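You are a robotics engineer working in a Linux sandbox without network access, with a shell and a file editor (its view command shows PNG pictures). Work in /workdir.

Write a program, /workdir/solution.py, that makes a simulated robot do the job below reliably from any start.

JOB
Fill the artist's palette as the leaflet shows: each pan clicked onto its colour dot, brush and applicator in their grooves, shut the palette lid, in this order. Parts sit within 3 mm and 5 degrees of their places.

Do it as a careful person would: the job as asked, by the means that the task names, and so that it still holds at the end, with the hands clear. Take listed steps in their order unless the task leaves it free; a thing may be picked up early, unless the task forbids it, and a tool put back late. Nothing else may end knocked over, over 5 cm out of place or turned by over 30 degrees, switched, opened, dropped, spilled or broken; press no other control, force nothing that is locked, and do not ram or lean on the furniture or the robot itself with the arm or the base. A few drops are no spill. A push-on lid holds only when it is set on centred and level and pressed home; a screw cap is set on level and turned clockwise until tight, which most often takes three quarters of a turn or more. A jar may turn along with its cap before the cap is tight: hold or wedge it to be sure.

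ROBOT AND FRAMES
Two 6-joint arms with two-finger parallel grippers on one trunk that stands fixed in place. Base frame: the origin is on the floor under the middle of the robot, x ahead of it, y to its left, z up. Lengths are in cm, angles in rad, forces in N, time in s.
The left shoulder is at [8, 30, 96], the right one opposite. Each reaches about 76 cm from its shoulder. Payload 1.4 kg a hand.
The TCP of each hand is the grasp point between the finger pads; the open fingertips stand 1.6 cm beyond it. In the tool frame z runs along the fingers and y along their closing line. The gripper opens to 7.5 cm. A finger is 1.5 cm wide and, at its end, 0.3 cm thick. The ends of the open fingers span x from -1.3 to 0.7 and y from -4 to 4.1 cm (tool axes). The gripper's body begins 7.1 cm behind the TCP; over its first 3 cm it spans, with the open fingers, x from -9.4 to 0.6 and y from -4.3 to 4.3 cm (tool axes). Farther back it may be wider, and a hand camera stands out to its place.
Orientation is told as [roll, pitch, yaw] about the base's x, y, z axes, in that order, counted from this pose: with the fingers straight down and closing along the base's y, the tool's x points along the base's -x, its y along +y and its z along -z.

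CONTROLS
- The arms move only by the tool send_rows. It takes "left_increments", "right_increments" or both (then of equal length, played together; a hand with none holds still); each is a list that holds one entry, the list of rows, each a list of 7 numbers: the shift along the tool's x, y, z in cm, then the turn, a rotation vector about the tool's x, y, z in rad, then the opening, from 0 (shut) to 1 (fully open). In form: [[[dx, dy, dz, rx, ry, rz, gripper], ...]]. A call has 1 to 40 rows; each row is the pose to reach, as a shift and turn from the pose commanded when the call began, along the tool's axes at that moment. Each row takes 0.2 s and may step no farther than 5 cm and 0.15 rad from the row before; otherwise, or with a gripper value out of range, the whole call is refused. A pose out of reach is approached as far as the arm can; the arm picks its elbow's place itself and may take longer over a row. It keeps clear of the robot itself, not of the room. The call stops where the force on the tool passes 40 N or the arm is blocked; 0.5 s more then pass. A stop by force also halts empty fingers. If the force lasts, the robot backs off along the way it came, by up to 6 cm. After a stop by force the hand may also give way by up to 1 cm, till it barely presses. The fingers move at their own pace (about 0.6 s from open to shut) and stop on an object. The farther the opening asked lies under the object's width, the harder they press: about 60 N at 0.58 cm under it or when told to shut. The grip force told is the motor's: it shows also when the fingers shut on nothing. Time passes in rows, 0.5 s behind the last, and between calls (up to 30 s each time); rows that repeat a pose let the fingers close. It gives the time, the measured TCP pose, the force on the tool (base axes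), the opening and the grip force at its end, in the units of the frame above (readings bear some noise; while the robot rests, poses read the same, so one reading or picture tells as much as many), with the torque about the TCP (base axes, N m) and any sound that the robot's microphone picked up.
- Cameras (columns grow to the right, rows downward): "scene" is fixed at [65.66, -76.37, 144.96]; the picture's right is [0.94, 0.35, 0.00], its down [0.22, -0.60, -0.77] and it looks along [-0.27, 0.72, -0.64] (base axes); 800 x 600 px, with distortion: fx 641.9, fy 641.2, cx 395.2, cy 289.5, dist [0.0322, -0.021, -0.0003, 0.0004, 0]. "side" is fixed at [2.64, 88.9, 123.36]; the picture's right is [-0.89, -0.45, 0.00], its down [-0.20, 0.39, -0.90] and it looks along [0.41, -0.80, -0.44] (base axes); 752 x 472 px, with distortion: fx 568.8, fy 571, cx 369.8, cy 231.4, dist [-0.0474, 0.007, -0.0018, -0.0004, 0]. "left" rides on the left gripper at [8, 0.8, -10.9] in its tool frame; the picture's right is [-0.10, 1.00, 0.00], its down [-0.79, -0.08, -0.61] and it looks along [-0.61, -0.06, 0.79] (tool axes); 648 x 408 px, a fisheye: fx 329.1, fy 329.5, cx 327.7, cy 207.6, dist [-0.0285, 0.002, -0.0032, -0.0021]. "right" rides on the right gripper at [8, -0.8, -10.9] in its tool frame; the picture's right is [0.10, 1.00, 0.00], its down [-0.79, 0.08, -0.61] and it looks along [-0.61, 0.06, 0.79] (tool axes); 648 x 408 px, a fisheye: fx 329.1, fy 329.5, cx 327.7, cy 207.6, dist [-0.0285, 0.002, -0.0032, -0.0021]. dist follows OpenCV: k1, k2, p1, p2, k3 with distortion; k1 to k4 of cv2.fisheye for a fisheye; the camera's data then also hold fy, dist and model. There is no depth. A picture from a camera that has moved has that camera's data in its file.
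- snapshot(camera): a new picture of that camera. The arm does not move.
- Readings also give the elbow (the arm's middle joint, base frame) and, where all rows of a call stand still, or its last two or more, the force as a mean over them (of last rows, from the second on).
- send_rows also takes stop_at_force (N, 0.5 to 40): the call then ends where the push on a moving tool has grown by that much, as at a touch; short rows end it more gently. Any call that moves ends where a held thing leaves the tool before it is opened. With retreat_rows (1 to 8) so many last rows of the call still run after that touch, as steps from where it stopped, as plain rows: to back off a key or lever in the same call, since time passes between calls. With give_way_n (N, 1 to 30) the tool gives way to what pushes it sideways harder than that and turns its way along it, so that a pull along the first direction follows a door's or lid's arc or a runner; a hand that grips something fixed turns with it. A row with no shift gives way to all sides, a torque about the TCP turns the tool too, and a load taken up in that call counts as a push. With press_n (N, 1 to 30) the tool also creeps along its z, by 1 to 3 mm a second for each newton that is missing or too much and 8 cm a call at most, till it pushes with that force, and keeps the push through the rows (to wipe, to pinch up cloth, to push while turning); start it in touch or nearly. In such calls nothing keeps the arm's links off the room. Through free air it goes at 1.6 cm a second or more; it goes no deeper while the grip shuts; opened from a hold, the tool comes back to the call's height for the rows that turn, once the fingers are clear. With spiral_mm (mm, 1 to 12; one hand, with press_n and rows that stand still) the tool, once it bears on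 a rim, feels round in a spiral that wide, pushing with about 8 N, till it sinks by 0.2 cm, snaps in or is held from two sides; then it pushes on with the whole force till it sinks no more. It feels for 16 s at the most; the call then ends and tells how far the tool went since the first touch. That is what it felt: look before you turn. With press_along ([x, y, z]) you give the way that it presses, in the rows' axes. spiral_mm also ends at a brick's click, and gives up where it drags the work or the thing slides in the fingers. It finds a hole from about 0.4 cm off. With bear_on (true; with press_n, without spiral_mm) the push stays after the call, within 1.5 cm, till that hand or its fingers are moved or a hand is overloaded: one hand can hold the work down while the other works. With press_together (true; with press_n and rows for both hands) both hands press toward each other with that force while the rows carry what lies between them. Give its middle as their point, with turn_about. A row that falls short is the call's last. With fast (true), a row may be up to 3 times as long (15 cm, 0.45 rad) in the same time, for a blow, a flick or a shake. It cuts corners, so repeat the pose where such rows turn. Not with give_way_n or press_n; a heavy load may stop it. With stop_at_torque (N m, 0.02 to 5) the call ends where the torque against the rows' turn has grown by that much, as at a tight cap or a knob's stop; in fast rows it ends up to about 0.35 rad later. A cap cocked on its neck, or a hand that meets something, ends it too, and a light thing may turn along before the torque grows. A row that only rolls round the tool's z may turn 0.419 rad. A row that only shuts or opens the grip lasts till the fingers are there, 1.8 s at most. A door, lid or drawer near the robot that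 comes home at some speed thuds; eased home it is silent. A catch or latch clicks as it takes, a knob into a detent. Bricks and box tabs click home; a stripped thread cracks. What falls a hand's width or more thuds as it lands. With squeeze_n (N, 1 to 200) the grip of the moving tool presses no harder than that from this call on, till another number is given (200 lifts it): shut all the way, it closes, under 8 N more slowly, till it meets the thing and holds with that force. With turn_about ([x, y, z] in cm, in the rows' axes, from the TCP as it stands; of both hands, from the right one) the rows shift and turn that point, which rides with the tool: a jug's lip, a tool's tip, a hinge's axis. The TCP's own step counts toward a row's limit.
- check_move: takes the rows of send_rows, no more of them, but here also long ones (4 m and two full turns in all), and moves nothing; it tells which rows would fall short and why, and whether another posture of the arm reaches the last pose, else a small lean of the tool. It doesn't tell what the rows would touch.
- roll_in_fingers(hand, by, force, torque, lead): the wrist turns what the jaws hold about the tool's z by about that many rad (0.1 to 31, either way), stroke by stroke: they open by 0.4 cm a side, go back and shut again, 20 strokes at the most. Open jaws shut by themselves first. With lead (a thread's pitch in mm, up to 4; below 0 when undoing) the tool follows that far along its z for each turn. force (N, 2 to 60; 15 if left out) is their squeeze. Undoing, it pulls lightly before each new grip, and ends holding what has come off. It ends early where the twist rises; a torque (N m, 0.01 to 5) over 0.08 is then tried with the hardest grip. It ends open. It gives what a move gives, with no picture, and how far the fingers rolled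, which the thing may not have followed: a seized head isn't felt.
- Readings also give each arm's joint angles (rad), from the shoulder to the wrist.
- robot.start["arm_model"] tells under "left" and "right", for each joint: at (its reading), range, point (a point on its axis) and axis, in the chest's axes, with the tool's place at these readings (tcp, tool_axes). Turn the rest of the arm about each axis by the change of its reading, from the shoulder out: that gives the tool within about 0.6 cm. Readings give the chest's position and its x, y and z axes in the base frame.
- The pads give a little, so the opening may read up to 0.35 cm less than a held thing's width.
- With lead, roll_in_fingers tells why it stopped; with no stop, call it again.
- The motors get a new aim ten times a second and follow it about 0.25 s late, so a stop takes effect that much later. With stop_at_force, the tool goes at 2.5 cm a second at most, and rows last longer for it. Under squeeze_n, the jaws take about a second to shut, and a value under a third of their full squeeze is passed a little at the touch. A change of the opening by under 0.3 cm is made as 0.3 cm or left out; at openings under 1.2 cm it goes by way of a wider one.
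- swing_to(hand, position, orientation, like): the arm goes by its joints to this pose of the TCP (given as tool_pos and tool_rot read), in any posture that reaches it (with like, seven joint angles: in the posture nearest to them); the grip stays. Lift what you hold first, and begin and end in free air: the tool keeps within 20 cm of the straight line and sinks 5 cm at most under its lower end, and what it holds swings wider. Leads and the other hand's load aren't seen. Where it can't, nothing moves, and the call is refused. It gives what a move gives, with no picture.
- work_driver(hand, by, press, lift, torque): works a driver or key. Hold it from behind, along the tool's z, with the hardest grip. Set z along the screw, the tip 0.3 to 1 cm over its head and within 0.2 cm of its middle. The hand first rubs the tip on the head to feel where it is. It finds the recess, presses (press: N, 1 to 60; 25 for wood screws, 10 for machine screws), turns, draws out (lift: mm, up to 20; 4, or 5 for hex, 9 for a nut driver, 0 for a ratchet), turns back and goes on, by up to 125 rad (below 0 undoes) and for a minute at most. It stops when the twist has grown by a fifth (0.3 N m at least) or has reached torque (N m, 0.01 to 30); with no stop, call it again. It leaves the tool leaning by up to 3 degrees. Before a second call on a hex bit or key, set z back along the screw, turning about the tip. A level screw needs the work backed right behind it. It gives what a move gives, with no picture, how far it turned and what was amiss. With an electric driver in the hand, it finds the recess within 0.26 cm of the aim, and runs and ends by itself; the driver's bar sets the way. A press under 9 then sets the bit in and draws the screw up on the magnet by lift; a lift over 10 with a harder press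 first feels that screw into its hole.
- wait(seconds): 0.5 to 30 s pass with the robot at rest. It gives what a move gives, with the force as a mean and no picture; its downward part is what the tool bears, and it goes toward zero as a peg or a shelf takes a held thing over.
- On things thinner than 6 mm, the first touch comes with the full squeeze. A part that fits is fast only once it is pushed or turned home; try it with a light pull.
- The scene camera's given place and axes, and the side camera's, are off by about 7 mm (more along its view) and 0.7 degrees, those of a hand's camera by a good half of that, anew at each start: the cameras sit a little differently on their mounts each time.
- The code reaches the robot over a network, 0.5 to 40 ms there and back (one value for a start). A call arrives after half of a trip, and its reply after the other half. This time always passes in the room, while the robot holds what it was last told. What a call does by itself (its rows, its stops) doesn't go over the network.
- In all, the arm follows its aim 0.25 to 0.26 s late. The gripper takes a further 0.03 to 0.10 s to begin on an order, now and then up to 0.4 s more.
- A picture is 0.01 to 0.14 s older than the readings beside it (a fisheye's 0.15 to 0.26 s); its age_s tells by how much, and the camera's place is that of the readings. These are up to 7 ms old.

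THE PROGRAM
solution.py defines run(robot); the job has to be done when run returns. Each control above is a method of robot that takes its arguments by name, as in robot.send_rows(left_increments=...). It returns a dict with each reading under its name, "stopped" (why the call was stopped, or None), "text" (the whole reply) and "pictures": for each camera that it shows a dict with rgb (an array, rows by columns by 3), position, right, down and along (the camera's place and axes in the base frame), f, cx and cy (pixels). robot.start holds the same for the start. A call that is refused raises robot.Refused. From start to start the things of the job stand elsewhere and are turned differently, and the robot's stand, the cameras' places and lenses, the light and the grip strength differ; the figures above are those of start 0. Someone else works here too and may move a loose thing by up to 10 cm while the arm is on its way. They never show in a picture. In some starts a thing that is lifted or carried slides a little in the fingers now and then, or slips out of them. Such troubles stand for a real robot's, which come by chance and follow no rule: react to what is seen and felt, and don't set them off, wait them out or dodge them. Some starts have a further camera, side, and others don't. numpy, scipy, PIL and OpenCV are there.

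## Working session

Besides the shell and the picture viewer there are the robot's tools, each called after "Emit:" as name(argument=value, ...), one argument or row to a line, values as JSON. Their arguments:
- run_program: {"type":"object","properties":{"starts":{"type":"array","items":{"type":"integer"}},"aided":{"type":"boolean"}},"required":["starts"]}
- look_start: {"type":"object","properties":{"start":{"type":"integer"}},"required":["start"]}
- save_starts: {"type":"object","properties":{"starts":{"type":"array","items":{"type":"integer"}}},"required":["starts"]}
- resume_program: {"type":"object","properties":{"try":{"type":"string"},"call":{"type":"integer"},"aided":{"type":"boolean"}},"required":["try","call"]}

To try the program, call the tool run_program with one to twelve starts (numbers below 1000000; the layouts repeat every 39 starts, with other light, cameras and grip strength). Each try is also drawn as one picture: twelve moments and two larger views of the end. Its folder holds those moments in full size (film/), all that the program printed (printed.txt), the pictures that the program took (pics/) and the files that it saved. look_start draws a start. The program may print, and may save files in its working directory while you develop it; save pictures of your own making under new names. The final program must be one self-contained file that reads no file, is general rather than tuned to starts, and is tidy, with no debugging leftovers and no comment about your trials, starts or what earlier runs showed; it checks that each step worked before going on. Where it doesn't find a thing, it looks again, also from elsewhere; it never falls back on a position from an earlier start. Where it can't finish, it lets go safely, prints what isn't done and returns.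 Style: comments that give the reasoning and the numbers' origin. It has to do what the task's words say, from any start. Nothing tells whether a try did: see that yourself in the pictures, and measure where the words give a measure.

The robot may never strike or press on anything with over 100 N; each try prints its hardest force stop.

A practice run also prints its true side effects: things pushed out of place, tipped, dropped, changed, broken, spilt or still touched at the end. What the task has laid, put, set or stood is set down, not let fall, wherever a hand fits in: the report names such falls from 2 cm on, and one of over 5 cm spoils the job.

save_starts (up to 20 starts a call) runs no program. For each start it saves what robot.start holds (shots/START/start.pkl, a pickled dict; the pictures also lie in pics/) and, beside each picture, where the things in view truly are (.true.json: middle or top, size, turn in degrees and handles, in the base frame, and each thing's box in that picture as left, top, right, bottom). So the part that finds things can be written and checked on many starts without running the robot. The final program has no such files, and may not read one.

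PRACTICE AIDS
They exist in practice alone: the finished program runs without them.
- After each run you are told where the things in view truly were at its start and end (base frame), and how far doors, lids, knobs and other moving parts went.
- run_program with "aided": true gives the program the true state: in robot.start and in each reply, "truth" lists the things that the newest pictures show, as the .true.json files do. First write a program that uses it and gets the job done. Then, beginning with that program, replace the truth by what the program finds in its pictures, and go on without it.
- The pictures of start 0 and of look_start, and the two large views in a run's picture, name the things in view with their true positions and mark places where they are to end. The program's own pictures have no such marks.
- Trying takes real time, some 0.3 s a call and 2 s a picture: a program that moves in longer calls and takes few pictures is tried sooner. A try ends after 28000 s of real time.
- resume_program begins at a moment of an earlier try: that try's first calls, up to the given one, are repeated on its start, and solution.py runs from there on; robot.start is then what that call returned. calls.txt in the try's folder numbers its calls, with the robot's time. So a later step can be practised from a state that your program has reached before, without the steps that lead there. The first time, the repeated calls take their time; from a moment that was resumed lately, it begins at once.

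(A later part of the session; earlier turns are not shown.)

```bash
cd /workdir; cat w/src/b_vision.py
```

```text
# ---------------------------------------------------------------------- vision

class View:
    """A picture with the place and axes (right, down, along) of its camera."""

    def __init__(self, picture, position, axes, hidden=None):
        self.picture, self.position, self.axes = picture, position, axes
        self.rgb = picture["rgb"]
        self.hidden = np.zeros(self.rgb.shape[:2], np.uint8) if hidden is None else hidden

    def moved(self, step):
        """The view after a shift step[:3] and a turn step[3:] of its camera."""
        return View(self.picture, self.position + step[:3], turn_matrix(step[3:]) @ self.axes, self.hidden)

    def project(self, points):
        """Pixels of points, by OpenCV's two lens models."""
        x, y, z = np.moveaxis((points - self.position) @ self.axes, -1, 0)
        k = self.picture["dist"]
        if self.picture["model"] == "fisheye":
            r = np.hypot(x, y) + 1e-9
            t = np.arctan2(r, z)
            t2 = np.minimum(t * t, 1.5)
            scale = t * (1 + t2 * (k[0] + t2 * (k[1] + t2 * (k[2] + t2 * k[3])))) / r
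            a, b = x * scale, y * scale
        else:
            x, y = x / np.maximum(z, 1e-3), y / np.maximum(z, 1e-3)
            r2 = np.minimum(x * x + y * y, 1.0)
            scale = 1 + r2 * (k[0] + r2 * (k[1] + r2 * k[4]))
            a = x * scale + 2 * k[2] * x * y + k[3] * (r2 + 2 * x * x)
            b = y * scale + 2 * k[3] * x * y + k[2] * (r2 + 2 * y * y)
        p = self.picture
        return np.stack([p["f"] * a + p["cx"], p["fy"] * b + p["cy"]], -1)

    def shows(self, pixels):
        """Which pixels lie in the picture, inside a fisheye's circle, and are not hidden."""
        height, width = self.hidden.shape
        u, v = pixels[..., 0], pixels[..., 1]
        good = (u > 4) & (u < width - 5) & (v > 4) & (v < height - 5)
        if self.picture["model"] == "fisheye":
            good &= np.hypot(u - self.picture["cx"], v - self.picture["cy"]) < 0.94 * self.picture["f"]
        rows, columns = np.clip(v, 0, height - 1).astype(int), np.clip(u, 0, width - 1).astype(int)
        return good & (self.hidden[rows, columns] == 0)

    def colours(self, pixels):
        return sample(self.rgb.astype(np.float32), pixels)

    def hide(self, corners, margin=4):
        """Mark the convex body with these corners, and a margin in pixels, as hidden."""
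        between = (corners[:, None] + corners[None]).reshape(-1, 3) / 2    # a fisheye bends edges
        hull = cv2.convexHull(np.round(self.project(between)).astype(np.int32))
        cv2.fillConvexPoly(self.hidden, hull, 1)
        if margin:
            cv2.polylines(self.hidden, [hull], True, 1, 2 * margin)


def sample(image, pixels):
    """An image's values at an array of (column, row) positions, interpolated."""
    maps = pixels.reshape(-1, pixels.shape[-2], 2).astype(np.float32)
    values = cv2.remap(image, maps, None, cv2.INTER_LINEAR, borderMode=cv2.BORDER_REPLICATE)
    return values.reshape(pixels.shape[:-1] + image.shape[2:])


def grid(area, z, step):
    """Points over an area at a height: rows run along x, columns along y."""
    x, y = np.meshgrid(np.arange(area[0], area[1], step), np.arange(area[2], area[3], step), indexing="ij")
    return np.stack([x, y, np.full_like(x, z)], -1)


def find_edges(view, points, normals, contrasts, reach):
    """Search across a model's edges, reach pixels either way, for the picture's.

    contrasts are the directions in RGB in which the colour changes outward.
    Gives the edges' normals in the picture, the edge pixels, and which were found.
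    """
    pixels = view.project(points)
    along = unit(view.project(points + 0.01 * np.cross(UP, normals)) - pixels)
    across = along[:, ::-1] * [1, -1]
    across *= np.sign(np.sum(across * (view.project(points + 0.01 * normals) - pixels), 1))[:, None]
    steps = np.arange(-reach - 1.5, reach + 1.6, 0.5)
    lines = pixels[:, None] + steps[:, None] * across[:, None]
    # Four lines side by side take the grain out.
    colours = view.colours(lines[:, None] + np.arange(-1.5, 2)[:, None, None] * along[:, None, None]).mean(1)
    profile = np.einsum("nsc,nc->ns", colours, contrasts)
    rise = profile[:, 4:] - profile[:, :-4]
    steps = steps[2:-2]
    best = 1 + np.argmax(rise[:, 1:-1] * (1 - 0.3 * (steps[1:-1] / reach) ** 2), 1)
    before, peak, after = (rise[np.arange(len(best)), best + i] for i in (-1, 0, 1))
    offset = steps[best] + 0.25 * np.clip((after - before) / np.maximum(2 * peak - before - after, 1e-6), -1, 1)
    edges = pixels + offset[:, None] * across
    # A rise of 4 grey levels is about three times what is left of the grain.
    return across, edges, (peak > 4) & (peak >= np.maximum(before, after)) & view.shows(edges)


def fit_edges(view, predict, edges_of, spread, reaches):
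    """Move a model onto the picture's edges, by robust Gauss-Newton steps.

    predict(x) gives the view and the points for parameters x, edges_of(x) the
    normals and contrasts, spread the parameters' prior standard deviations.
    Gives x, the picture's information matrix and gradient, and which edges fit.
    """
    x = np.zeros(len(spread))
    for reach in reaches:
        now, points = predict(x)
        across, edges, found = find_edges(now, points, *edges_of(x), reach)

        def misses(trial):
            seen_from, moved_points = predict(trial)
            return np.sum(across * (edges - seen_from.project(moved_points)), 1)

        slope = np.stack([(misses(x) - misses(x + 1e-4 * e)) / 1e-4 for e in np.eye(len(x))], 1)
        for scale in (0.8, 0.4, 0.25, 0.25):
            miss = misses(x)
            # Neighbouring edge points err together, so each counts as good to 0.6 px only.
            weight = found / (1 + (miss / (scale * reach)) ** 2) ** 2 / 0.6 ** 2
            information, gradient = slope.T @ (weight[:, None] * slope), slope.T @ (weight * miss)
            step = np.linalg.solve(information + np.diag(spread ** -2.0), gradient - x / spread ** 2)
            x = x + step
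    return x, information, gradient - information @ step, found & (np.abs(misses(x)) < 0.9)


BRIGHTER = unit(np.ones(3))
WHITE = np.array([1.41, 1.36, 1.29])    # the palette's colour over the table's


def face_contrast(part, cast):
    """The colour change from a part's face to its grey rim, or to the table.

    Rims may be lit or shaded, so it is the loss of hue that marks the edge;
    only black things are told by brightness.
    """
    hue = part.colour - part.colour.mean()
    return BRIGHTER if np.linalg.norm(hue) < 0.08 else -unit(hue) / cast


def face_outline(part, place, eye):
    """The edge of a part's coloured face as a camera at eye sees it, in the part's axes."""
    points, normals = part.kind.face.outline(0.25)
    points = points + part.kind.height * UP
    if not part.kind.pan:
        # A stick's sides have its colour too: where one shows, the edge is its foot.
        sideways = np.abs(normals[:, 1]) > 0.5 if part.kind is APPLICATOR else normals[:, 0] < 0.5
        facing = np.sum((eye - put(points, place)) * (normals @ rot(2, place[3]).T), 1) > 0
        points[sideways & facing, 2] = 0.05
    return points, normals


def palette_edges(view, parts, cast):
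    """The palette's edges that this view shows: rims, dots, seated pans and the plate."""
    sets = []

    def add(points, normals, place, contrast, keep=slice(None)):
        points, normals = put(points, place)[keep], (normals @ rot(2, place[3]).T)[keep]
        sets.append((points, normals, np.tile(contrast, (len(points), 1))))

    def crossing(points, z):
        """Where the lines of sight to these points pass height z."""
        rays = view.position - points
        return points + rays * np.maximum((z - points[:, 2:]) / rays[:, 2:], 0)

    for part in parts:
        if not part.done:
            points, normals = part.kind.well.outline(0.4)
            add(points + WELL_DEPTH * UP, normals, part.home, BRIGHTER)
        if part.kind.pan and part.done:
            points, normals = part.kind.face.outline(0.4)
            add(points + part.kind.height * UP, normals, part.home, face_contrast(part, cast))
        elif part.kind.pan:
            points, normals = Shape(2 * DOT_RADIUS, 2 * DOT_RADIUS, True).outline(0.25)
            points = points + (WELL_DEPTH + DOT_Z) * UP
            in_sight = distance_to(part.kind.well, part.home, crossing(put(points, part.home), 0)) < -0.15
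            add(points, normals, part.home, unit(0.9 * WHITE - part.colour), in_sight)
    # The plate's edge is sharp only where the camera looks out over it, not onto its white side.
    middle = np.array([np.mean(PLATE[:2]), np.mean(PLATE[2:]), 0, 0])
    points, normals = Shape(PLATE[1] - PLATE[0], PLATE[3] - PLATE[2]).outline(0.8)
    outward = np.sum((put(points, middle) - view.position) * normals, 1) > 1
    add(points, normals, middle, -BRIGHTER, outward & (normals[:, 0] < 0.5))

    points, normals, contrasts = (np.concatenate(a) for a in zip(*sets))
    keep = view.shows(view.project(points)) & (unit(view.position - points)[:, 2] > 0.3)
    for part in parts:
        if part.done:
            top = part.kind.height - WELL_DEPTH
            for z in (top / 2, top):
                keep &= (points[:, 2] > 0) | (distance_to(part.kind.body, part.home, crossing(points, z)) > 0.15)
    return points[keep], normals[keep], contrasts[keep]


def fit_palette(view, parts, cast, spread, reaches):
    """Correct a view's camera by the palette's edges.

    Gives the corrected view, the correction that the picture alone asks for with
    its covariance, and the share of the expected edges that were found in place.
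    """
    points, normals, contrasts = palette_edges(view, parts, cast)
    if len(points) < 40:
        return view, None, None, 0.0
    x, information, gradient, good = fit_edges(
        view, lambda x: (view.moved(x), points), lambda x: (normals, contrasts), np.repeat(spread, 3), reaches)
    covariance = np.linalg.inv(information + np.diag(np.repeat([3.0, 0.2], 3) ** -2.0))
    return view.moved(x), x + covariance @ gradient, covariance, good.mean()


def palette_template(parts, step):
    points = grid(FIXTURE, 0.0, step / 5)
    image = np.where(within(PLATE, points)[..., None], WHITE, 0.45)
    for part in parts:
        image[distance_to(part.kind.well, part.home, points) < 0] = 0.75 * WHITE
        if part.kind.pan:
            image[np.linalg.norm(points[..., :2] - part.home[:2], axis=-1) < DOT_RADIUS] = part.colour
    return cv2.resize(image.astype(np.float32), None, fx=0.2, fy=0.2, interpolation=cv2.INTER_AREA)


def search_palette(view, parts, reach, heights, yaws):
    """Find the empty palette by its whole pattern, up to reach from where it is expected.

    Gives the view shifted and turned to match, and the correlation reached.
    """
    step = 0.25
    template = palette_template(parts, step)
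    area = np.add(FIXTURE, [-reach, reach, -reach, reach])
    best, best_score = view, -1.0
    for height in heights:
        for yaw in yaws:
            turned = view.moved(np.r_[rot(2, yaw) @ view.position - view.position + height * UP, yaw * UP])
            pixels = turned.project(grid(area, -0.1, step))
            image = turned.colours(pixels)
            image[~turned.shows(pixels)] = np.median(image)
            scores = cv2.matchTemplate(image, template, cv2.TM_CCOEFF_NORMED)
            if scores.max() > best_score:
                shift = (np.array(np.unravel_index(scores.argmax(), scores.shape)) - 0.4) * step - reach
                best, best_score = turned.moved(np.r_[-shift, 0, 0, 0, 0]), scores.max()
    return best, best_score


def locate_fingertips(views, opening):
    """Pixels of the two fingertips, from views (in tool axes) with the same opening.

    The fingers are dark in every picture while the background changes, so the
    brighter pictures, pixel by pixel, leave their clean silhouette.
    """
    silhouette = np.percentile([v.rgb.mean(-1) for v in views], 75, axis=0).astype(np.float32)
    fine = dict(views[0].picture, rgb=np.zeros(np.multiply(silhouette.shape, 4)))
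    fine.update({key: 4 * fine[key] + centre for key, centre in (("f", 0), ("fy", 0), ("cx", 1.5), ("cy", 1.5))})
    drawn = View(fine, views[0].position, views[0].axes)
    for piece in finger_pieces(opening):
        drawn.hide(piece, 0)
    model = cv2.resize(1 - drawn.hidden.astype(np.float32), None, fx=0.25, fy=0.25, interpolation=cv2.INTER_AREA)
    found = []
    for expected in views[0].project(fingertips(opening)):
        u, v = np.round(expected).astype(int)
        reach = 45                      # pixels; the mount's error of some 5 mm makes about 15
        scores = cv2.matchTemplate(silhouette[v - 10 - reach:v + 20 + reach, u - 20 - reach:u + 20 + reach],
                                   model[v - 10:v + 20, u - 20:u + 20], cv2.TM_CCOEFF_NORMED)
        scores = cv2.resize(scores, None, fx=8, fy=8, interpolation=cv2.INTER_CUBIC)
        if scores.max() < 0.8:
            return None
        found.append(expected + (np.array(np.unravel_index(scores.argmax(), scores.shape)[::-1]) - 3.5) / 8 - reach)
    return np.array(found)


def fingertips(opening):
    return np.array([[0.65, -opening / 2, 1.6], [0.65, opening / 2, 1.6]])
```

```bash
cd /workdir; cat w/src/c_detect.py
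```

```text
def colour_cast(view):
    """A camera's colour cast, from the white between the palette's wells."""
    pixels = view.project(np.array([(x, y, 0) for x in (-6.3, -2.1, 2.1) for y in (-2.1, -6.3, -10.5, -15.0)]))
    colours = view.colours(pixels)[view.shows(pixels)]
    colours = colours[colours.max(1) < 250] if (colours.max(1) < 250).any() else colours    # glare clips
    cast = np.median(colours, 0) / WHITE if len(colours) else np.ones(3)
    return cast / cast.mean()


def tones(ratios):
    """Log brightness, red over green and green over blue: shade changes only the first."""
    logs = np.log(np.maximum(ratios, 0) + 0.08)
    return np.stack([logs.mean(-1), logs[..., 0] - logs[..., 1], logs[..., 1] - logs[..., 2]], -1)


def mismatch(tone, part, brightness_spread):
    """How many standard deviations a tone lies from a part's own.

    Glare and the lid's pane wash a colour out to as little as half, but keep its hue.
    """
    own = tones(part.colour)
    strength = np.linalg.norm(own[1:])
    kept = np.clip(tone[..., 1:] @ own[1:] / strength ** 2, 0.45, 1.15)
    hue = np.linalg.norm(tone[..., 1:] - kept[..., None] * own[1:], axis=-1) / (0.035 + 0.04 * strength)
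    return np.sqrt(hue ** 2 + ((1 - kept) / 0.3) ** 2 + ((tone[..., 0] - own[0]) / brightness_spread) ** 2)


def fit_part(view, part, place, cast, spread, reaches):
    """Refine a part's place on its face's edge; spread is for its x, y, z and yaw.

    Gives the place and the share of the whole outline that was found on it.
    """
    points, normals = face_outline(part, place, view.position)
    shown = view.shows(view.project(put(points, place)))
    if shown.sum() < 8:
        return place, 0.0
    contrasts = np.tile(face_contrast(part, cast), (shown.sum(), 1))
    x, _, _, good = fit_edges(view, lambda x: (view, put(points[shown], place + x)),
                              lambda x: (normals[shown] @ rot(2, place[3] + x[3]).T, contrasts),
                              np.array(spread), reaches)
    return place + x, good.sum() / len(points)


@dataclass
class Sighting:
    kind: Kind
    place: np.ndarray
    tone: np.ndarray
    quality: float                      # about the pixels per cm that it was seen with


def sharpness(view, points):
    """Pixels per cm on the table at these points, in the foreshortened direction."""
    rays = view.position - points
    return view.picture["f"] * rays[..., 2] / np.sum(rays * rays, -1)


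def ground_tone(view, part, place, cast, on_palette):
    """The tone of a part's face against the ground round it, and that ground's own tone."""
    inner = put(part.kind.face.outline(0.4, -0.45 * part.kind.face.width + 0.1)[0], place, part.kind.height)
    inner = np.concatenate([inner, put(part.kind.face.outline(0.4, -0.25 * part.kind.face.width)[0],
                                       place, part.kind.height)])
    ring = view.project(put(part.kind.body.outline(0.5, 1.4)[0], place))
    ground = view.colours(ring)[view.shows(ring)]
    if len(ground) < 6:
        return None, None
    # The darker half of the ring holds the part's own side and shadow.
    ground = np.median(ground[ground.sum(1) >= np.median(ground.sum(1))], 0) / (WHITE if on_palette else 1)
    face = np.median(view.colours(view.project(inner)), 0)
    return tones(face / ground), tones(ground / cast / np.mean(ground / cast))


def brush_direction(view, place):
    """Of a black bar's two directions, the brush's place in that with the gold ferrule ahead."""
    for half_turns in (0, 1):
        handle = put(np.array([BRUSH.face.shift, 0, 0]), place)
        turned = np.r_[handle, place[3] + half_turns * np.pi]
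        turned[:3] = put(np.array([-BRUSH.face.shift, 0, 0]), turned)
        spots = np.array([(FERRULE + dx, dy, 0.8) for dx in (-0.6, -0.2, 0.2, 0.6) for dy in (-0.3, 0, 0.3)])
        colours = view.colours(view.project(put(spots, turned)))
        if np.mean((colours[:, 0] + 5 > colours[:, 1]) & (colours[:, 1] > 1.25 * colours[:, 2] + 5)) > 0.3:
            return turned
    return None


def find_parts(view, parts, cast, area=TABLE, on_palette=False):
    """Everything in a view that has the shape, and roughly the colour, of one of these parts."""
    step, floor = 0.2, 0.0 if on_palette else TABLE_Z
    points = grid(np.add(area, [-3, 3, -3, 3]), floor + 1.0, step)
    pixels = view.project(points)
    # Under 25 degrees or 3 pixels a cm a pan's face is too thin a sliver to tell.
    usable = view.shows(pixels) & (unit(view.position - points)[..., 2] > 0.33) & (sharpness(view, points) > 2.5)
    usable &= within(area, points) & within(TABLE, points) & (within(FIXTURE, points, 0.3) == on_palette)
    if usable.sum() < 200:
        return []
    image = cv2.GaussianBlur(view.colours(pixels) / cast, (0, 0), 0.8)
    grey = np.median(image[usable]) / (WHITE.mean() if on_palette else 1)
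    tone = tones(image / grey).astype(np.float32)
    features = tone * np.float32([0.5, 1, 1])
    found = []
    # Larger shapes first, since a disc also fits into a blusher's end.
    for kind in (BRUSH, BLUSHER, APPLICATOR, EYE_SHADOW):
        own = [part for part in parts if part.kind is kind]
        if not own:
            continue
        seeds = usable & (np.min([mismatch(tone, part, 0.25) for part in own], 0) < 3.5)
        cells = np.argwhere(seeds[::2, ::2]) * 2
        cells = cells[::1 + len(cells) // 4000]
        if not len(cells):
            continue
        face = Shape(kind.face.length, kind.face.width, kind.face.round)
        inner = np.concatenate([face.outline(0.7, -0.35)[0], np.zeros((1, 3))])
        outer = face.outline(0.7, 0.45 if kind.pan else 0.8)[0]
        yaws = np.zeros(1) if face.round else np.arange(0, np.pi, np.pi / (36 if kind is BRUSH else 18))
        scores = []
        for yaw in yaws:
            inside, outside = (sample(features, (cells[:, None] + (p @ rot(2, yaw).T)[:, :2] / step)[..., ::-1])
                               for p in (inner, outer))
            middle = inside.mean(1, keepdims=True)
            # Even inside, and different on most of the way round.
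            scores.append(np.percentile(np.linalg.norm(outside - middle, axis=-1), 25, axis=1)
                          - 1.5 * np.linalg.norm(inside - middle, axis=-1).mean(1))
        scores, best_yaws = np.max(scores, 0), yaws[np.argmax(scores, 0)]
        centres = points[cells[:, 0], cells[:, 1]]
        for other in found:
            scores[distance_to(other.kind.body, other.place, centres) < 0.2] = 0
        for _ in range(len(own) + 6):
            i = scores.argmax()
            if scores[i] < 0.03:
                break
            place = np.array([*centres[i, :2], floor, best_yaws[i]])
            scores[distance_to(face, place, centres) < 0.5] = 0
            place[:3] = put(np.array([-kind.face.shift, 0, 0]), place)
            sighting = confirm(view, own, place, tone[tuple(cells[i])], cast, on_palette)
            if sighting:
                found.append(sighting)
    return found


def confirm(view, parts, place, tone, cast, on_palette):
    """Test a hunch about a part: its outline must be there, and plain ground round it."""
    part = min(parts, key=lambda p: mismatch(tone, p, 0.25))
    if part.kind is BRUSH:
        place = brush_direction(view, place)
        if place is None:
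            return None
    quality = sharpness(view, place[:3])
    wide = max(2.0, 0.04 * view.picture["f"] * 12 / np.linalg.norm(view.position - place[:3]))
    place, share = fit_part(view, part, place, cast, (0.5, 0.5, 0.03, 0.2), (wide, wide, 2, 2))
    tone, ground = ground_tone(view, part, place, cast, on_palette)
    if share < 0.55 or tone is None or np.linalg.norm(ground[1:]) > 0.13:
        return None
    if min(mismatch(tone, p, 0.15) for p in parts) > 4:
        return None
    return Sighting(part.kind, place, tone, quality * share)


def name_sightings(sightings, parts):
    """Give each part the sighting that matches its colour, no two the same. Gives {part: sighting}."""
    kept = []
    for sighting in sorted(sightings, key=lambda s: -s.quality):
        if all(distance_to(k.kind.body, k.place, sighting.place) > 0.3 for k in kept):
            kept.append(sighting)
    refused = 4.5
    costs = np.full((len(parts), len(kept) + len(parts)), refused ** 2)
    for i, part in enumerate(parts):
        for j, sighting in enumerate(kept):
            match = mismatch(sighting.tone, part, 0.12) ** 2 + 8 / sighting.quality
            costs[i, j] = match if sighting.kind is part.kind else 1e3
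    return {parts[i]: kept[j] for i, j in zip(*linear_sum_assignment(costs)) if costs[i, j] < refused ** 2}
```

```bash
cd /workdir/w; cat t1.py; echo ------; cat t7.py; echo ------; cat xlib.py; echo -----; cat mont.py; ls ../runs; ls ../runs/005 | head; ls ../runs/005/pics | head -5
```

```text
import sys,pickle,time,os; os.chdir("/workdir"); sys.path.insert(0,"/workdir/w")
exec(open('w/src/a_core.py').read()+open('w/src/b_vision.py').read())
from calA import data,mountof,M,org; from mont import *
np.set_printoptions(linewidth=200,suppress=True,precision=2)
parts=[Part(*a) for a in LEAFLET]; out={}
def overlay(v,P,good=None,k=2):
    im=cv2.resize(v.rgb[...,::-1],None,fx=k,fy=k,interpolation=cv2.INTER_CUBIC); h=cv2.resize(v.hidden,None,fx=k,fy=k)>0; im[h]=im[h]*[1.5,1,1]+[30,0,0]
    for i,u in enumerate((v.project(P)+.5)*k-.5): cv2.circle(im,tuple(np.round(u*8).astype(int)),8,(0,0,255) if good is None or good[i] else (255,0,0),-1,cv2.LINE_AA,3)
    return im
if __name__=='__main__':
  ims=[]
  for st in (0,9,22):
    o=org(st)
    for n in('left','right'):
        Ds=data(f'runs/005_start{st}',n); mp,mR=mountof(n); sc=[]; res=[]
        tips=locate_fingertips([View(d['c'],mp,mR) for d in Ds if d['r'][n+'_opening']>7.4],7.5)
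        v0=View(Ds[0]['c'],mp,mR); e=v0.project(fingertips(7.5)); print(st,n,'tips',(tips-e).ravel())
        for d in Ds:
            v=View(d['c'],d['c']['position']-o,M(d['c'])); t=View(d['c'],mp,mR)
            for pc in finger_pieces(d['r'][n+'_opening']): t.hide(pc,6)
            v.hidden=cv2.warpAffine(t.hidden,np.c_[np.eye(2),(tips-e).mean(0)],t.hidden.shape[::-1])
            v1,s=search_palette(v,parts,4,(-1,0,1),np.radians([-4,-2,0,2,4]))
            v2,x,C,share=fit_palette(v1,parts,np.ones(3),np.array([1,.06]),(10,8,5,3,2))
            v2,x,C,share=fit_palette(v2,parts,np.ones(3),np.array([1,.06]),(3,2,2))
            sc.append(f'{s:.2f}/{share:.2f}')
            if share>.5: res.append(dict(view=v2.moved(x*0),C=C,share=share,p=d['p'],R=d['R'],cp=d['cp'],cR=d['cR'],k=len(sc)-1))
            if st==9 and n=='right' and len(sc) in(14,27): ims.append(overlay(v2,palette_edges(v2,parts,np.ones(3))[0],k=1.5))
        print(' '.join(sc)); out[st,n]=(res,tips)
  pickle.dump({k:([dict(r,view=(r['view'].position,r['view'].axes)) for r in v[0]],v[1]) for k,v in out.items()},open('w/t1.pkl','wb'))
  mont(ims,2)
------
from t1 import *
exec(open('w/src/c_detect.py').read())
from geo import load,ortho
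T=pickle.load(open('w/T.pkl','rb'))
def tname(p): return {'brush':'palette brush','applicator':'shadow applicator'}.get(p.name,p.name.replace(' pan',' eye shadow pan').replace('blusher','blusher pan'))
def score(named,st,o):
    bad=[];E=[]
    for p,s in named.items():
        t=T[st].get(tname(p))
        if t is None: bad.append(f'[bb {s.place[:2].round(1)} {s.tone.round(2)}]') if VERB else 0; continue
        e=s.place[:2]+o[:2]-t['centre'][:2]; a=np.degrees(wrap(s.place[3]-np.radians(t['yaw']),2*np.pi if p.kind is BRUSH else np.pi))*(not p.kind.body.round)
        if np.linalg.norm(e)>1.3 or abs(a)>8: bad.append(f'WRONG {p.name} {s.place[:2].round(1)} e{e.round(1)} a{a:.0f} q{s.quality:.1f}')
        else: E.append(np.linalg.norm(e))
    return bad,E
VERB=0
if __name__=='__main__':
  for st in map(int,sys.argv[1:]) if len(sys.argv)>1 else range(39):
    s=load(st); o=org(st); al=[]; txt=''
    for n in('scene','side'):
        c=ortho(s['pictures'][n]); v=View(c,c['position']-[45,15,75.4],M(c)); t0=time.time()
        v,sc=search_palette(v,parts,22,(0,),np.radians([0])); v2,x,C,sh=fit_palette(v,parts,np.ones(3),np.array([.5,.005]),(3,2,2))
        txt+=f' | {n} {sc:.2f} {sh:.2f}'
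        if sc<.55: continue
        f=find_parts(v2,parts,colour_cast(v2)); al+=f; nm=name_sightings(f,parts); bad,E=score(nm,st,o)
        txt+=f' found {len(f)}/{len(nm)} emax {max(E,default=0):.1f} {" ".join(bad)}'
    nm=name_sightings(al,parts); bad,E=score(nm,st,o); print(st,txt,'|| miss',[p.name for p in parts if p not in nm],bad,flush=True)
------
import numpy as np, cv2, pickle, time
from scipy.spatial.transform import Rotation as Rot
R0=np.diag([-1.,1.,-1.])
def rpy2R(r): return Rot.from_euler('xyz',r).as_matrix()@R0
def R2rpy(R): return Rot.from_matrix(R@R0).as_euler('xyz')
LOG=[]
def say(*a): print(*a,file=open("dev.txt","a"))
class Arm:
    def __init__(s,robot,name):
        s.r=robot; s.n=name; s.rep=robot.start
        s.cp=np.array(s.rep[name+'_tool_pos']); s.cR=rpy2R(s.rep[name+'_tool_rot']); s.g=s.rep[name+'_opening']/7.5
        s.g=min(1,s.g)
    @property
    def p(s): return np.array(s.rep[s.n+'_tool_pos'])
    @property
    def R(s): return rpy2R(s.rep[s.n+'_tool_rot'])
    def log(s,tag,rep):
        s.rep=rep
        LOG.append((tag,s.n,s.cp.copy(),s.cR.copy(),{k:v for k,v in rep.items() if k!='pictures'}))
        say(f"{tag:10s} t={rep['clock']:.1f} cmd={s.cp.round(2)} err={(s.p-s.cp).round(2)} rerr={np.degrees(Rot.from_matrix(s.R@s.cR.T).as_rotvec()).round(1)} F={rep[s.n+'_contact_force']} o={rep[s.n+'_opening']} ff={rep[s.n+'_finger_force']} stop={rep['stopped']} pics={list(rep.get('pictures',{}))}")
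    def go(s,p=None,R=None,g=None,step=4.,rstep=0.14,hold=0,tag='go',n=None,**kw):
        p=s.cp if p is None else np.array(p,float); R=s.cR if R is None else R
        if g is not None: s.g=g
        d=s.cR.T@(p-s.cp); rv=Rot.from_matrix(s.cR.T@R).as_rotvec()
        if n is None: n=max(1,int(np.ceil(np.linalg.norm(d)/step)),int(np.ceil(np.linalg.norm(rv)/rstep)))
        rows=[[*map(float,d*k/n),*map(float,rv*k/n),float(s.g)] for k in range(1,n+1)]
        rows+=[rows[-1]]*hold
        rep=s.r.send_rows(**{s.n+'_increments':[rows]},**kw)
        s.cp=p.copy(); s.cR=R.copy()
        s.log(tag,rep)
        return rep
    def sync(s): s.cp=s.p; s.cR=s.R
def snap(robot,c,tag=''):
    rep=robot.snapshot(camera=c)
    LOG.append(('snap',c,tag,None,rep))
    return rep['pictures'][c]
def save(): pickle.dump(LOG,open('log.pkl','wb'))
-----
import cv2, numpy as np, sys
def mont(files,cols,scale=1.0,out='w/m.png',labels=None):
    ims=[]
    for i,f in enumerate(files):
        im=cv2.imread(f) if isinstance(f,str) else f
        if im is None: im=np.zeros((100,100,3),np.uint8)
        if scale!=1: im=cv2.resize(im,None,fx=scale,fy=scale,interpolation=cv2.INTER_AREA if scale<1 else cv2.INTER_CUBIC)
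        im=im.copy()
        if labels: cv2.putText(im,str(labels[i]),(3,16),0,0.55,(0,255,255),1,cv2.LINE_AA)
        ims.append(im)
    h=max(i.shape[0] for i in ims); w=max(i.shape[1] for i in ims)
    rows=(len(ims)+cols-1)//cols
    M=np.zeros((rows*h,cols*w,3),np.uint8)
    for k,im in enumerate(ims):
        r,c=divmod(k,cols); M[r*h:r*h+im.shape[0],c*w:c*w+im.shape[1]]=im
    cv2.imwrite(out,M)
def plot(series,xl,yl,title='',w=420,h=300):
    im=np.full((h,w,3),255,np.uint8); f=lambda x,y:(int((x-xl[0])/(xl[1]-xl[0])*w),int(h-(y-yl[0])/(yl[1]-yl[0])*h))
    cv2.line(im,f(xl[0],0),f(xl[1],0),(180,180,180)); cv2.line(im,f(0,yl[0]),f(0,yl[1]),(180,180,180))
    C=[(0,0,220),(0,160,0),(220,0,0),(0,160,220),(200,0,200),(160,160,0),(0,0,0)]
    for k,(x,y) in enumerate(series):
        for a,b in zip(x,y):
            if np.isfinite(a+b): cv2.circle(im,f(a,np.clip(b,*yl)),2,C[k%7],-1)
    cv2.putText(im,f'{title} x{xl} y{yl}',(3,14),0,.45,(0,0,0),1,cv2.LINE_AA); cv2.rectangle(im,(0,0),(w-1,h-1),(0,0,0)); return im
003_start0
004_start0
005_start0
005_start22
005_start9
006_start9
007_start9
008_start9
009_start9
010_start9ls: cannot access '../runs/005': No such file or directory
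ls: cannot access '../runs/005/pics': No such file or directory
```

```bash
cd /workdir/w; cat t5.py; echo -----; cat calA.py; echo -----; cat t3.py; echo ----; cat lidm.py
```

```text
from t1 import *
src=open('w/t3.py').read(); exec(src[src.index('R=pickle'):src.index('for (st,n)')])
def fwd(q,dl,tw):
    a,b,c=link_pitches(q)
    out=SHOULDER+dl[0]+(UPPER_ARM+dl[1])*np.sin(a)+(FOREARM+dl[2])*np.sin(b)+(WRIST_LINK+dl[3])*np.sin(c)
    up=(UPPER_ARM+dl[1])*np.cos(a)+(FOREARM+dl[2])*np.cos(b)+(WRIST_LINK+dl[3])*np.cos(c)
    axes=rot(2,q[...,0])@rot(1,c)@rot(0,q[...,4])@rot(2,q[...,5]); w=np.stack([out*np.cos(q[...,0]),out*np.sin(q[...,0]),up],-1)
    B=turn_matrix([tw[0],tw[1],0]); return (w-axes@(WRIST+[dl[4],0,0]))@B.T,B@axes
for (st,n),(res,tips) in R.items():
    mp,mR=mountof(n); Ds=data(f'runs/005_start{st}',n); o=org(st)
    qa=np.array([inverse(d['p']-BASES[n],d['R']) for d in Ds]); sg=np.sign(np.diff(qa,axis=0,prepend=qa[:1]))
    G=[r for r in res if r['share']>.76 and r['k']>0]; K=[r['k'] for r in G]; q=qa[K]; sg=sg[K]; tau=moments(q)
    Pm=np.array([r['view'][0] for r in G]); Rm=np.array([r['view'][1] for r in G])
    Wh=np.array([np.linalg.inv(np.linalg.cholesky(r['C']+np.diag([.03]*3+[.001]*3)**2)) for r in G])
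    F={'sag':tau,'play':sg,'gsign':np.tanh(tau/.03),'scale':q-q.mean(0),'sin':np.sin(q),'cos':np.cos(q),'sin2':np.sin(2*q),'cos2':np.cos(2*q)}
    for use in (['sag','play','tilt'],['sag','play','gsign','tilt'],['sag','play','tilt','scale']):
        fs=[F[u] for u in use if u in F]
        def err(x):
            p,Rr=fwd(q+x[:6]+sum(f*x[22+6*i:28+6*i] for i,f in enumerate(fs)),x[15:20],x[20:22]); p=p+BASES[n]-o+x[6:9]
            pc=p+Rr@(mp+x[9:12]); Rc=Rr@turn_matrix(x[12:15])@mR
            e=np.c_[Pm-pc,turn_vector(Rm@Rc.transpose(0,2,1))]
            return e,e[:,:3]+np.cross(e[:,3:],p-pc)
        L='len' in use; pri=np.r_[[.05]*6,[1]*3,[.4]*3,[.007]*3,[.3 if L else 1e-4]*5,[.02]*2,[.01]*6*len(fs)]
        f=least_squares(lambda x:np.r_[np.einsum('nij,nj->ni',Wh,err(x*pri)[0]).ravel(),x],np.zeros(len(pri)),loss='soft_l1',f_scale=2)
        x=f.x*pri; e,t=err(x)
        tp=(View(Ds[0]['c'],mp+x[9:12],turn_matrix(x[12:15])@mR).project(fingertips(7.5))-tips).ravel()
        print(st,n[0],int(f.cost),'tip',10*np.median(np.abs(t),0)*1.48,'rot',np.degrees(np.median(np.abs(e[:,3:]),0)*1.48),'base',x[6:9],np.degrees(x[20:22]),'k',np.degrees(x[23:27]),'play',np.degrees(x[28:34]),'tips',tp,np.degrees(x[34:]),np.degrees(x[:6]) if len(use)==3 else '')
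-----
import sys; sys.path.insert(0,'w')
from geo import *; from pal import template,DOT,COL; from lidm import org; from kin0 import *; from xlib import rpy2R
T=pickle.load(open('w/T.pkl','rb'))
def M(c): return np.stack([c['right'],c['down'],c['along']],1)
def setpose(c,p,R):
    c=dict(c); c['position']=p; c['right'],c['down'],c['along']=R.T; return c
def mountof(n):
    s=1 if n=='left' else -1
    p=np.array([8.01,.8*s,-10.97]); a=-p/np.linalg.norm(p)+0; a=np.array([-.61,-.06*s,.79]); a/=np.linalg.norm(a); r=np.array([-.097*s,.995,0]); r-=a*(a@r); r/=np.linalg.norm(r)
    return p,np.stack([r,np.cross(a,r),a],1)
def data(run,n):
    L=pickle.load(open(run+'/log.pkl','rb')); out=[]
    for a,b in zip(L[:-1],L[1:]):
        if b[0]=='snap' and b[1]==n:
            r=a[4]; c=ortho(b[4]['pictures'][n]); out.append(dict(c=c,r=r,p=np.array(r[n+'_tool_pos']),R=rpy2R(r[n+'_tool_rot']),cp=a[2],cR=a[3]))
    return out
def measure(c,o,pans,rng):
    obs=[]; D=np.c_[DOT,np.full(15,-.45)]+o; img=c['rgb'].astype(np.float32)
    for t,Ps,r in(('d',D,.645),('p',pans,1.2)):
        for k,P in enumerate(Ps):
            u=proj(c,P); v=P-c['position']
            if not(15<u[0]<633 and 15<u[1]<393) or np.hypot(u[0]-328,u[1]-208)>310 or -v[2]/np.linalg.norm(v)<(.6 if t=='d' else .45): continue
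            if rng>0:
                g=np.arange(-rng-1.4*r,rng+1.4*r,.15); X,Y=np.meshgrid(g,g,indexing='ij'); S=sample(img,proj(c,P+np.stack([X,Y,0*X],-1)))
                f=np.log(S+12); e=np.log(COL[k]+12); d=f-e; m=d.mean(-1,keepdims=True); sc=np.exp(-((d-m)**2).sum(-1)/.06-m[...,0]**2/.5)
                w=int(1.4*r/.15); x=np.arange(-w,w+1)*.15; K=np.hypot(*np.meshgrid(x,x)); K=(K<r*.9)/(K<r*.9).sum()-(K>r*1.1)/(K>r*1.1).sum()
                m=cv2.matchTemplate(sc.astype(np.float32),K.astype(np.float32),cv2.TM_CCORR); i,j=np.unravel_index(m.argmax(),m.shape)
                if m.max()<.25: continue
                P=P+[g[i+w],g[j+w],0]
            b=blob(c,P,r)
            if b and b[2]<(.03 if t=='d' else .07) and abs(b[1]/r-1)<(.2 if rng>1 else .08) and np.linalg.norm(b[0]-P)<.4: obs.append((t,Ps[k],proj(c,b[0])))
    return obs
if __name__=='__main__':
  res={}
  for st in (0,9,22):
    o=org(st); pans=np.array([T[st][k+' eye shadow pan']['centre'][:2]+[75.1] for k in 'cream beige orange brown pink red purple black yellow green teal blue'.split()])
    for n in('left','right'):
        Ds=data(f'runs/005_start{st}',n)
        for d in Ds:
            c=d['c']
            for rng in (2.5,.6,0):
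                obs=measure(c,o,pans,rng)
                if len(obs)<3: break
                P=np.array([b[1] for b in obs]); U=np.array([b[2] for b in obs]); W=np.array([.12 if b[0]=='d' else .7 for b in obs])[:,None]
                f=least_squares(lambda x:np.r_[((proj(moved(d['c'],x),P)-U)/W).ravel(),x[:3]/1.,x[3:]/.05],np.zeros(6),loss='soft_l1' if rng else 'cauchy',f_scale=3)
                c=moved(d['c'],f.x)
            d['obs']=obs
            if len(obs)>=3:
                d['x']=f.x; d['cov']=np.linalg.inv(f.jac.T@f.jac); e=np.abs(f.fun[:-6]).reshape(-1,2).max(1); d['obs']=[b for b,q in zip(obs,e) if q<5]
            d['c']={k:v for k,v in d['c'].items() if k!='rgb'}
        print(st,n,[len(d['obs']) for d in Ds])
        res[st,n]=Ds
  pickle.dump(res,open('w/calA.pkl','wb'))
-----
from t1 import *
R=pickle.load(open('w/t1.pkl','rb'))
def moments(q):
    a,b,c=link_pitches(q); tcp,ax=forward(q); h=q[...,0]
    com=ax@(np.array([-4,0,-11])-WRIST); out=np.stack([np.cos(h),np.sin(h),0*h],-1)
    t3=.0981*(1.15*WRIST_LINK*np.sin(c)+.75*np.sum(com*out,-1)); t2=t3+.0981*2.11*FOREARM*np.sin(b); t1=t2+.0981*3.25*UPPER_ARM*np.sin(a)
    axis=(rot(2,h)@rot(1,c))[...,0]; t4=.0981*.75*np.sum(np.cross(com,-UP)*axis,-1)
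    return np.stack([0*h,t1,t2,t3,t4,0*h],-1)
for (st,n),(res,tips) in R.items():
    mp,mR=mountof(n); Ds=data(f'runs/005_start{st}',n); o=org(st)
    qa=np.array([inverse(d['p']-BASES[n],d['R']) for d in Ds]); sg=np.sign(np.diff(qa,axis=0,prepend=qa[:1]))
    G=[r for r in res if r['share']>.76 and r['k']>0]; K=[r['k'] for r in G]; q=qa[K]; sg=sg[K]; tau=moments(q)
    Pm=np.array([r['view'][0] for r in G]); Rm=np.array([r['view'][1] for r in G])
    Wh=np.array([np.linalg.inv(np.linalg.cholesky(r['C']+np.diag([.03]*3+[.001]*3)**2)) for r in G])
    def err(x):
        p,Rr=forward(q+x[:6]+tau*x[6:12]+sg*x[21:27]); p=p+BASES[n]-o+x[12:15]
        pc=p+Rr@(mp+x[15:18]); Rc=Rr@turn_matrix(x[18:21])@mR
        e=np.c_[Pm-pc,turn_vector(Rm@Rc.transpose(0,2,1))]
        return e,e[:,:3]+np.cross(e[:,3:],p-pc)
    def tp(x): return (View(Ds[0]['c'],mp+x[15:18],turn_matrix(x[18:21])@mR).project(fingertips(7.5))-tips).ravel()
    pri=np.r_[[.05]*6,[.01]*6,[1]*3,[.4]*3,[.007]*3,[.01]*6]
    for w in(0,1):
        f=least_squares(lambda x:np.r_[np.einsum('nij,nj->ni',Wh,err(x)[0]).ravel(),x/pri,tp(x)*w],np.zeros(27),loss='soft_l1',f_scale=2)
        e,t=err(f.x); x=f.x
        print(st,n,len(G),'tip mm',10*np.median(np.abs(t),0)*1.48,'rot',np.degrees(np.median(np.abs(e[:,3:]),0)*1.48),'k',np.degrees(x[7:11]),'bl',np.degrees(x[21:27]),'\n     base',x[12:15],'m',x[15:18],np.degrees(x[18:21]),'tips',tp(x),'cost',f.cost.round())
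----
import sys; sys.path.insert(0,'w')
from geo import *; from mont import *
O=pickle.load(open('w/palpos.pkl','rb'))
def org(i): return np.r_[np.round((O[i][0]-[3.25,4.75])/5)*5+[3.25,4.75],75.37]
def draw(c,lines,k=3,box=None):
    im=cv2.resize(c['rgb'][...,::-1],None,fx=k,fy=k,interpolation=cv2.INTER_CUBIC)
    allp=[]
    for L in lines:
        L=np.array(L,float); P=np.concatenate([np.linspace(a,b,8) for a,b in zip(L[:-1],L[1:])]); u=(proj(c,P)+.5)*k-.5; allp.append(u)
        cv2.polylines(im,[(u*16).astype(np.int32)],False,(0,0,255),1,cv2.LINE_AA,4)
    u=np.concatenate(allp); a=np.maximum(u.min(0)-40,0).astype(int); b=(u.max(0)+40).astype(int)
    return im[a[1]:b[1],a[0]:b[0]]
if __name__=='__main__':
    ims=[]
    for i,n in ((0,'scene'),(0,'side'),(33,'scene'),(31,'scene'),(20,'scene'),(30,'scene')):
        o=org(i); a=np.radians(115); u=np.array([-np.cos(a),0,np.sin(a)]); w=np.array([np.sin(a),0,np.cos(a)]); h=o+[7.3,0,0.1]
        w=np.array([np.sin(a),0,np.cos(a)])
        L=[[h+u*s+w*t+[0,y,0] for s,y in ((.25,2.7),(17.85,2.7),(17.85,-22.3),(.25,-22.3),(.25,2.7))] for t in (0,1.0)]
        L.append([o+[x,y,0] for x,y in ((7.05,2.7),(-10.55,2.7),(-10.55,-22.3),(7.05,-22.3),(7.05,2.7))])
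        ims.append(draw(O[i][1][n],L))
    mont(ims,3,1,'w/m0.png')
```

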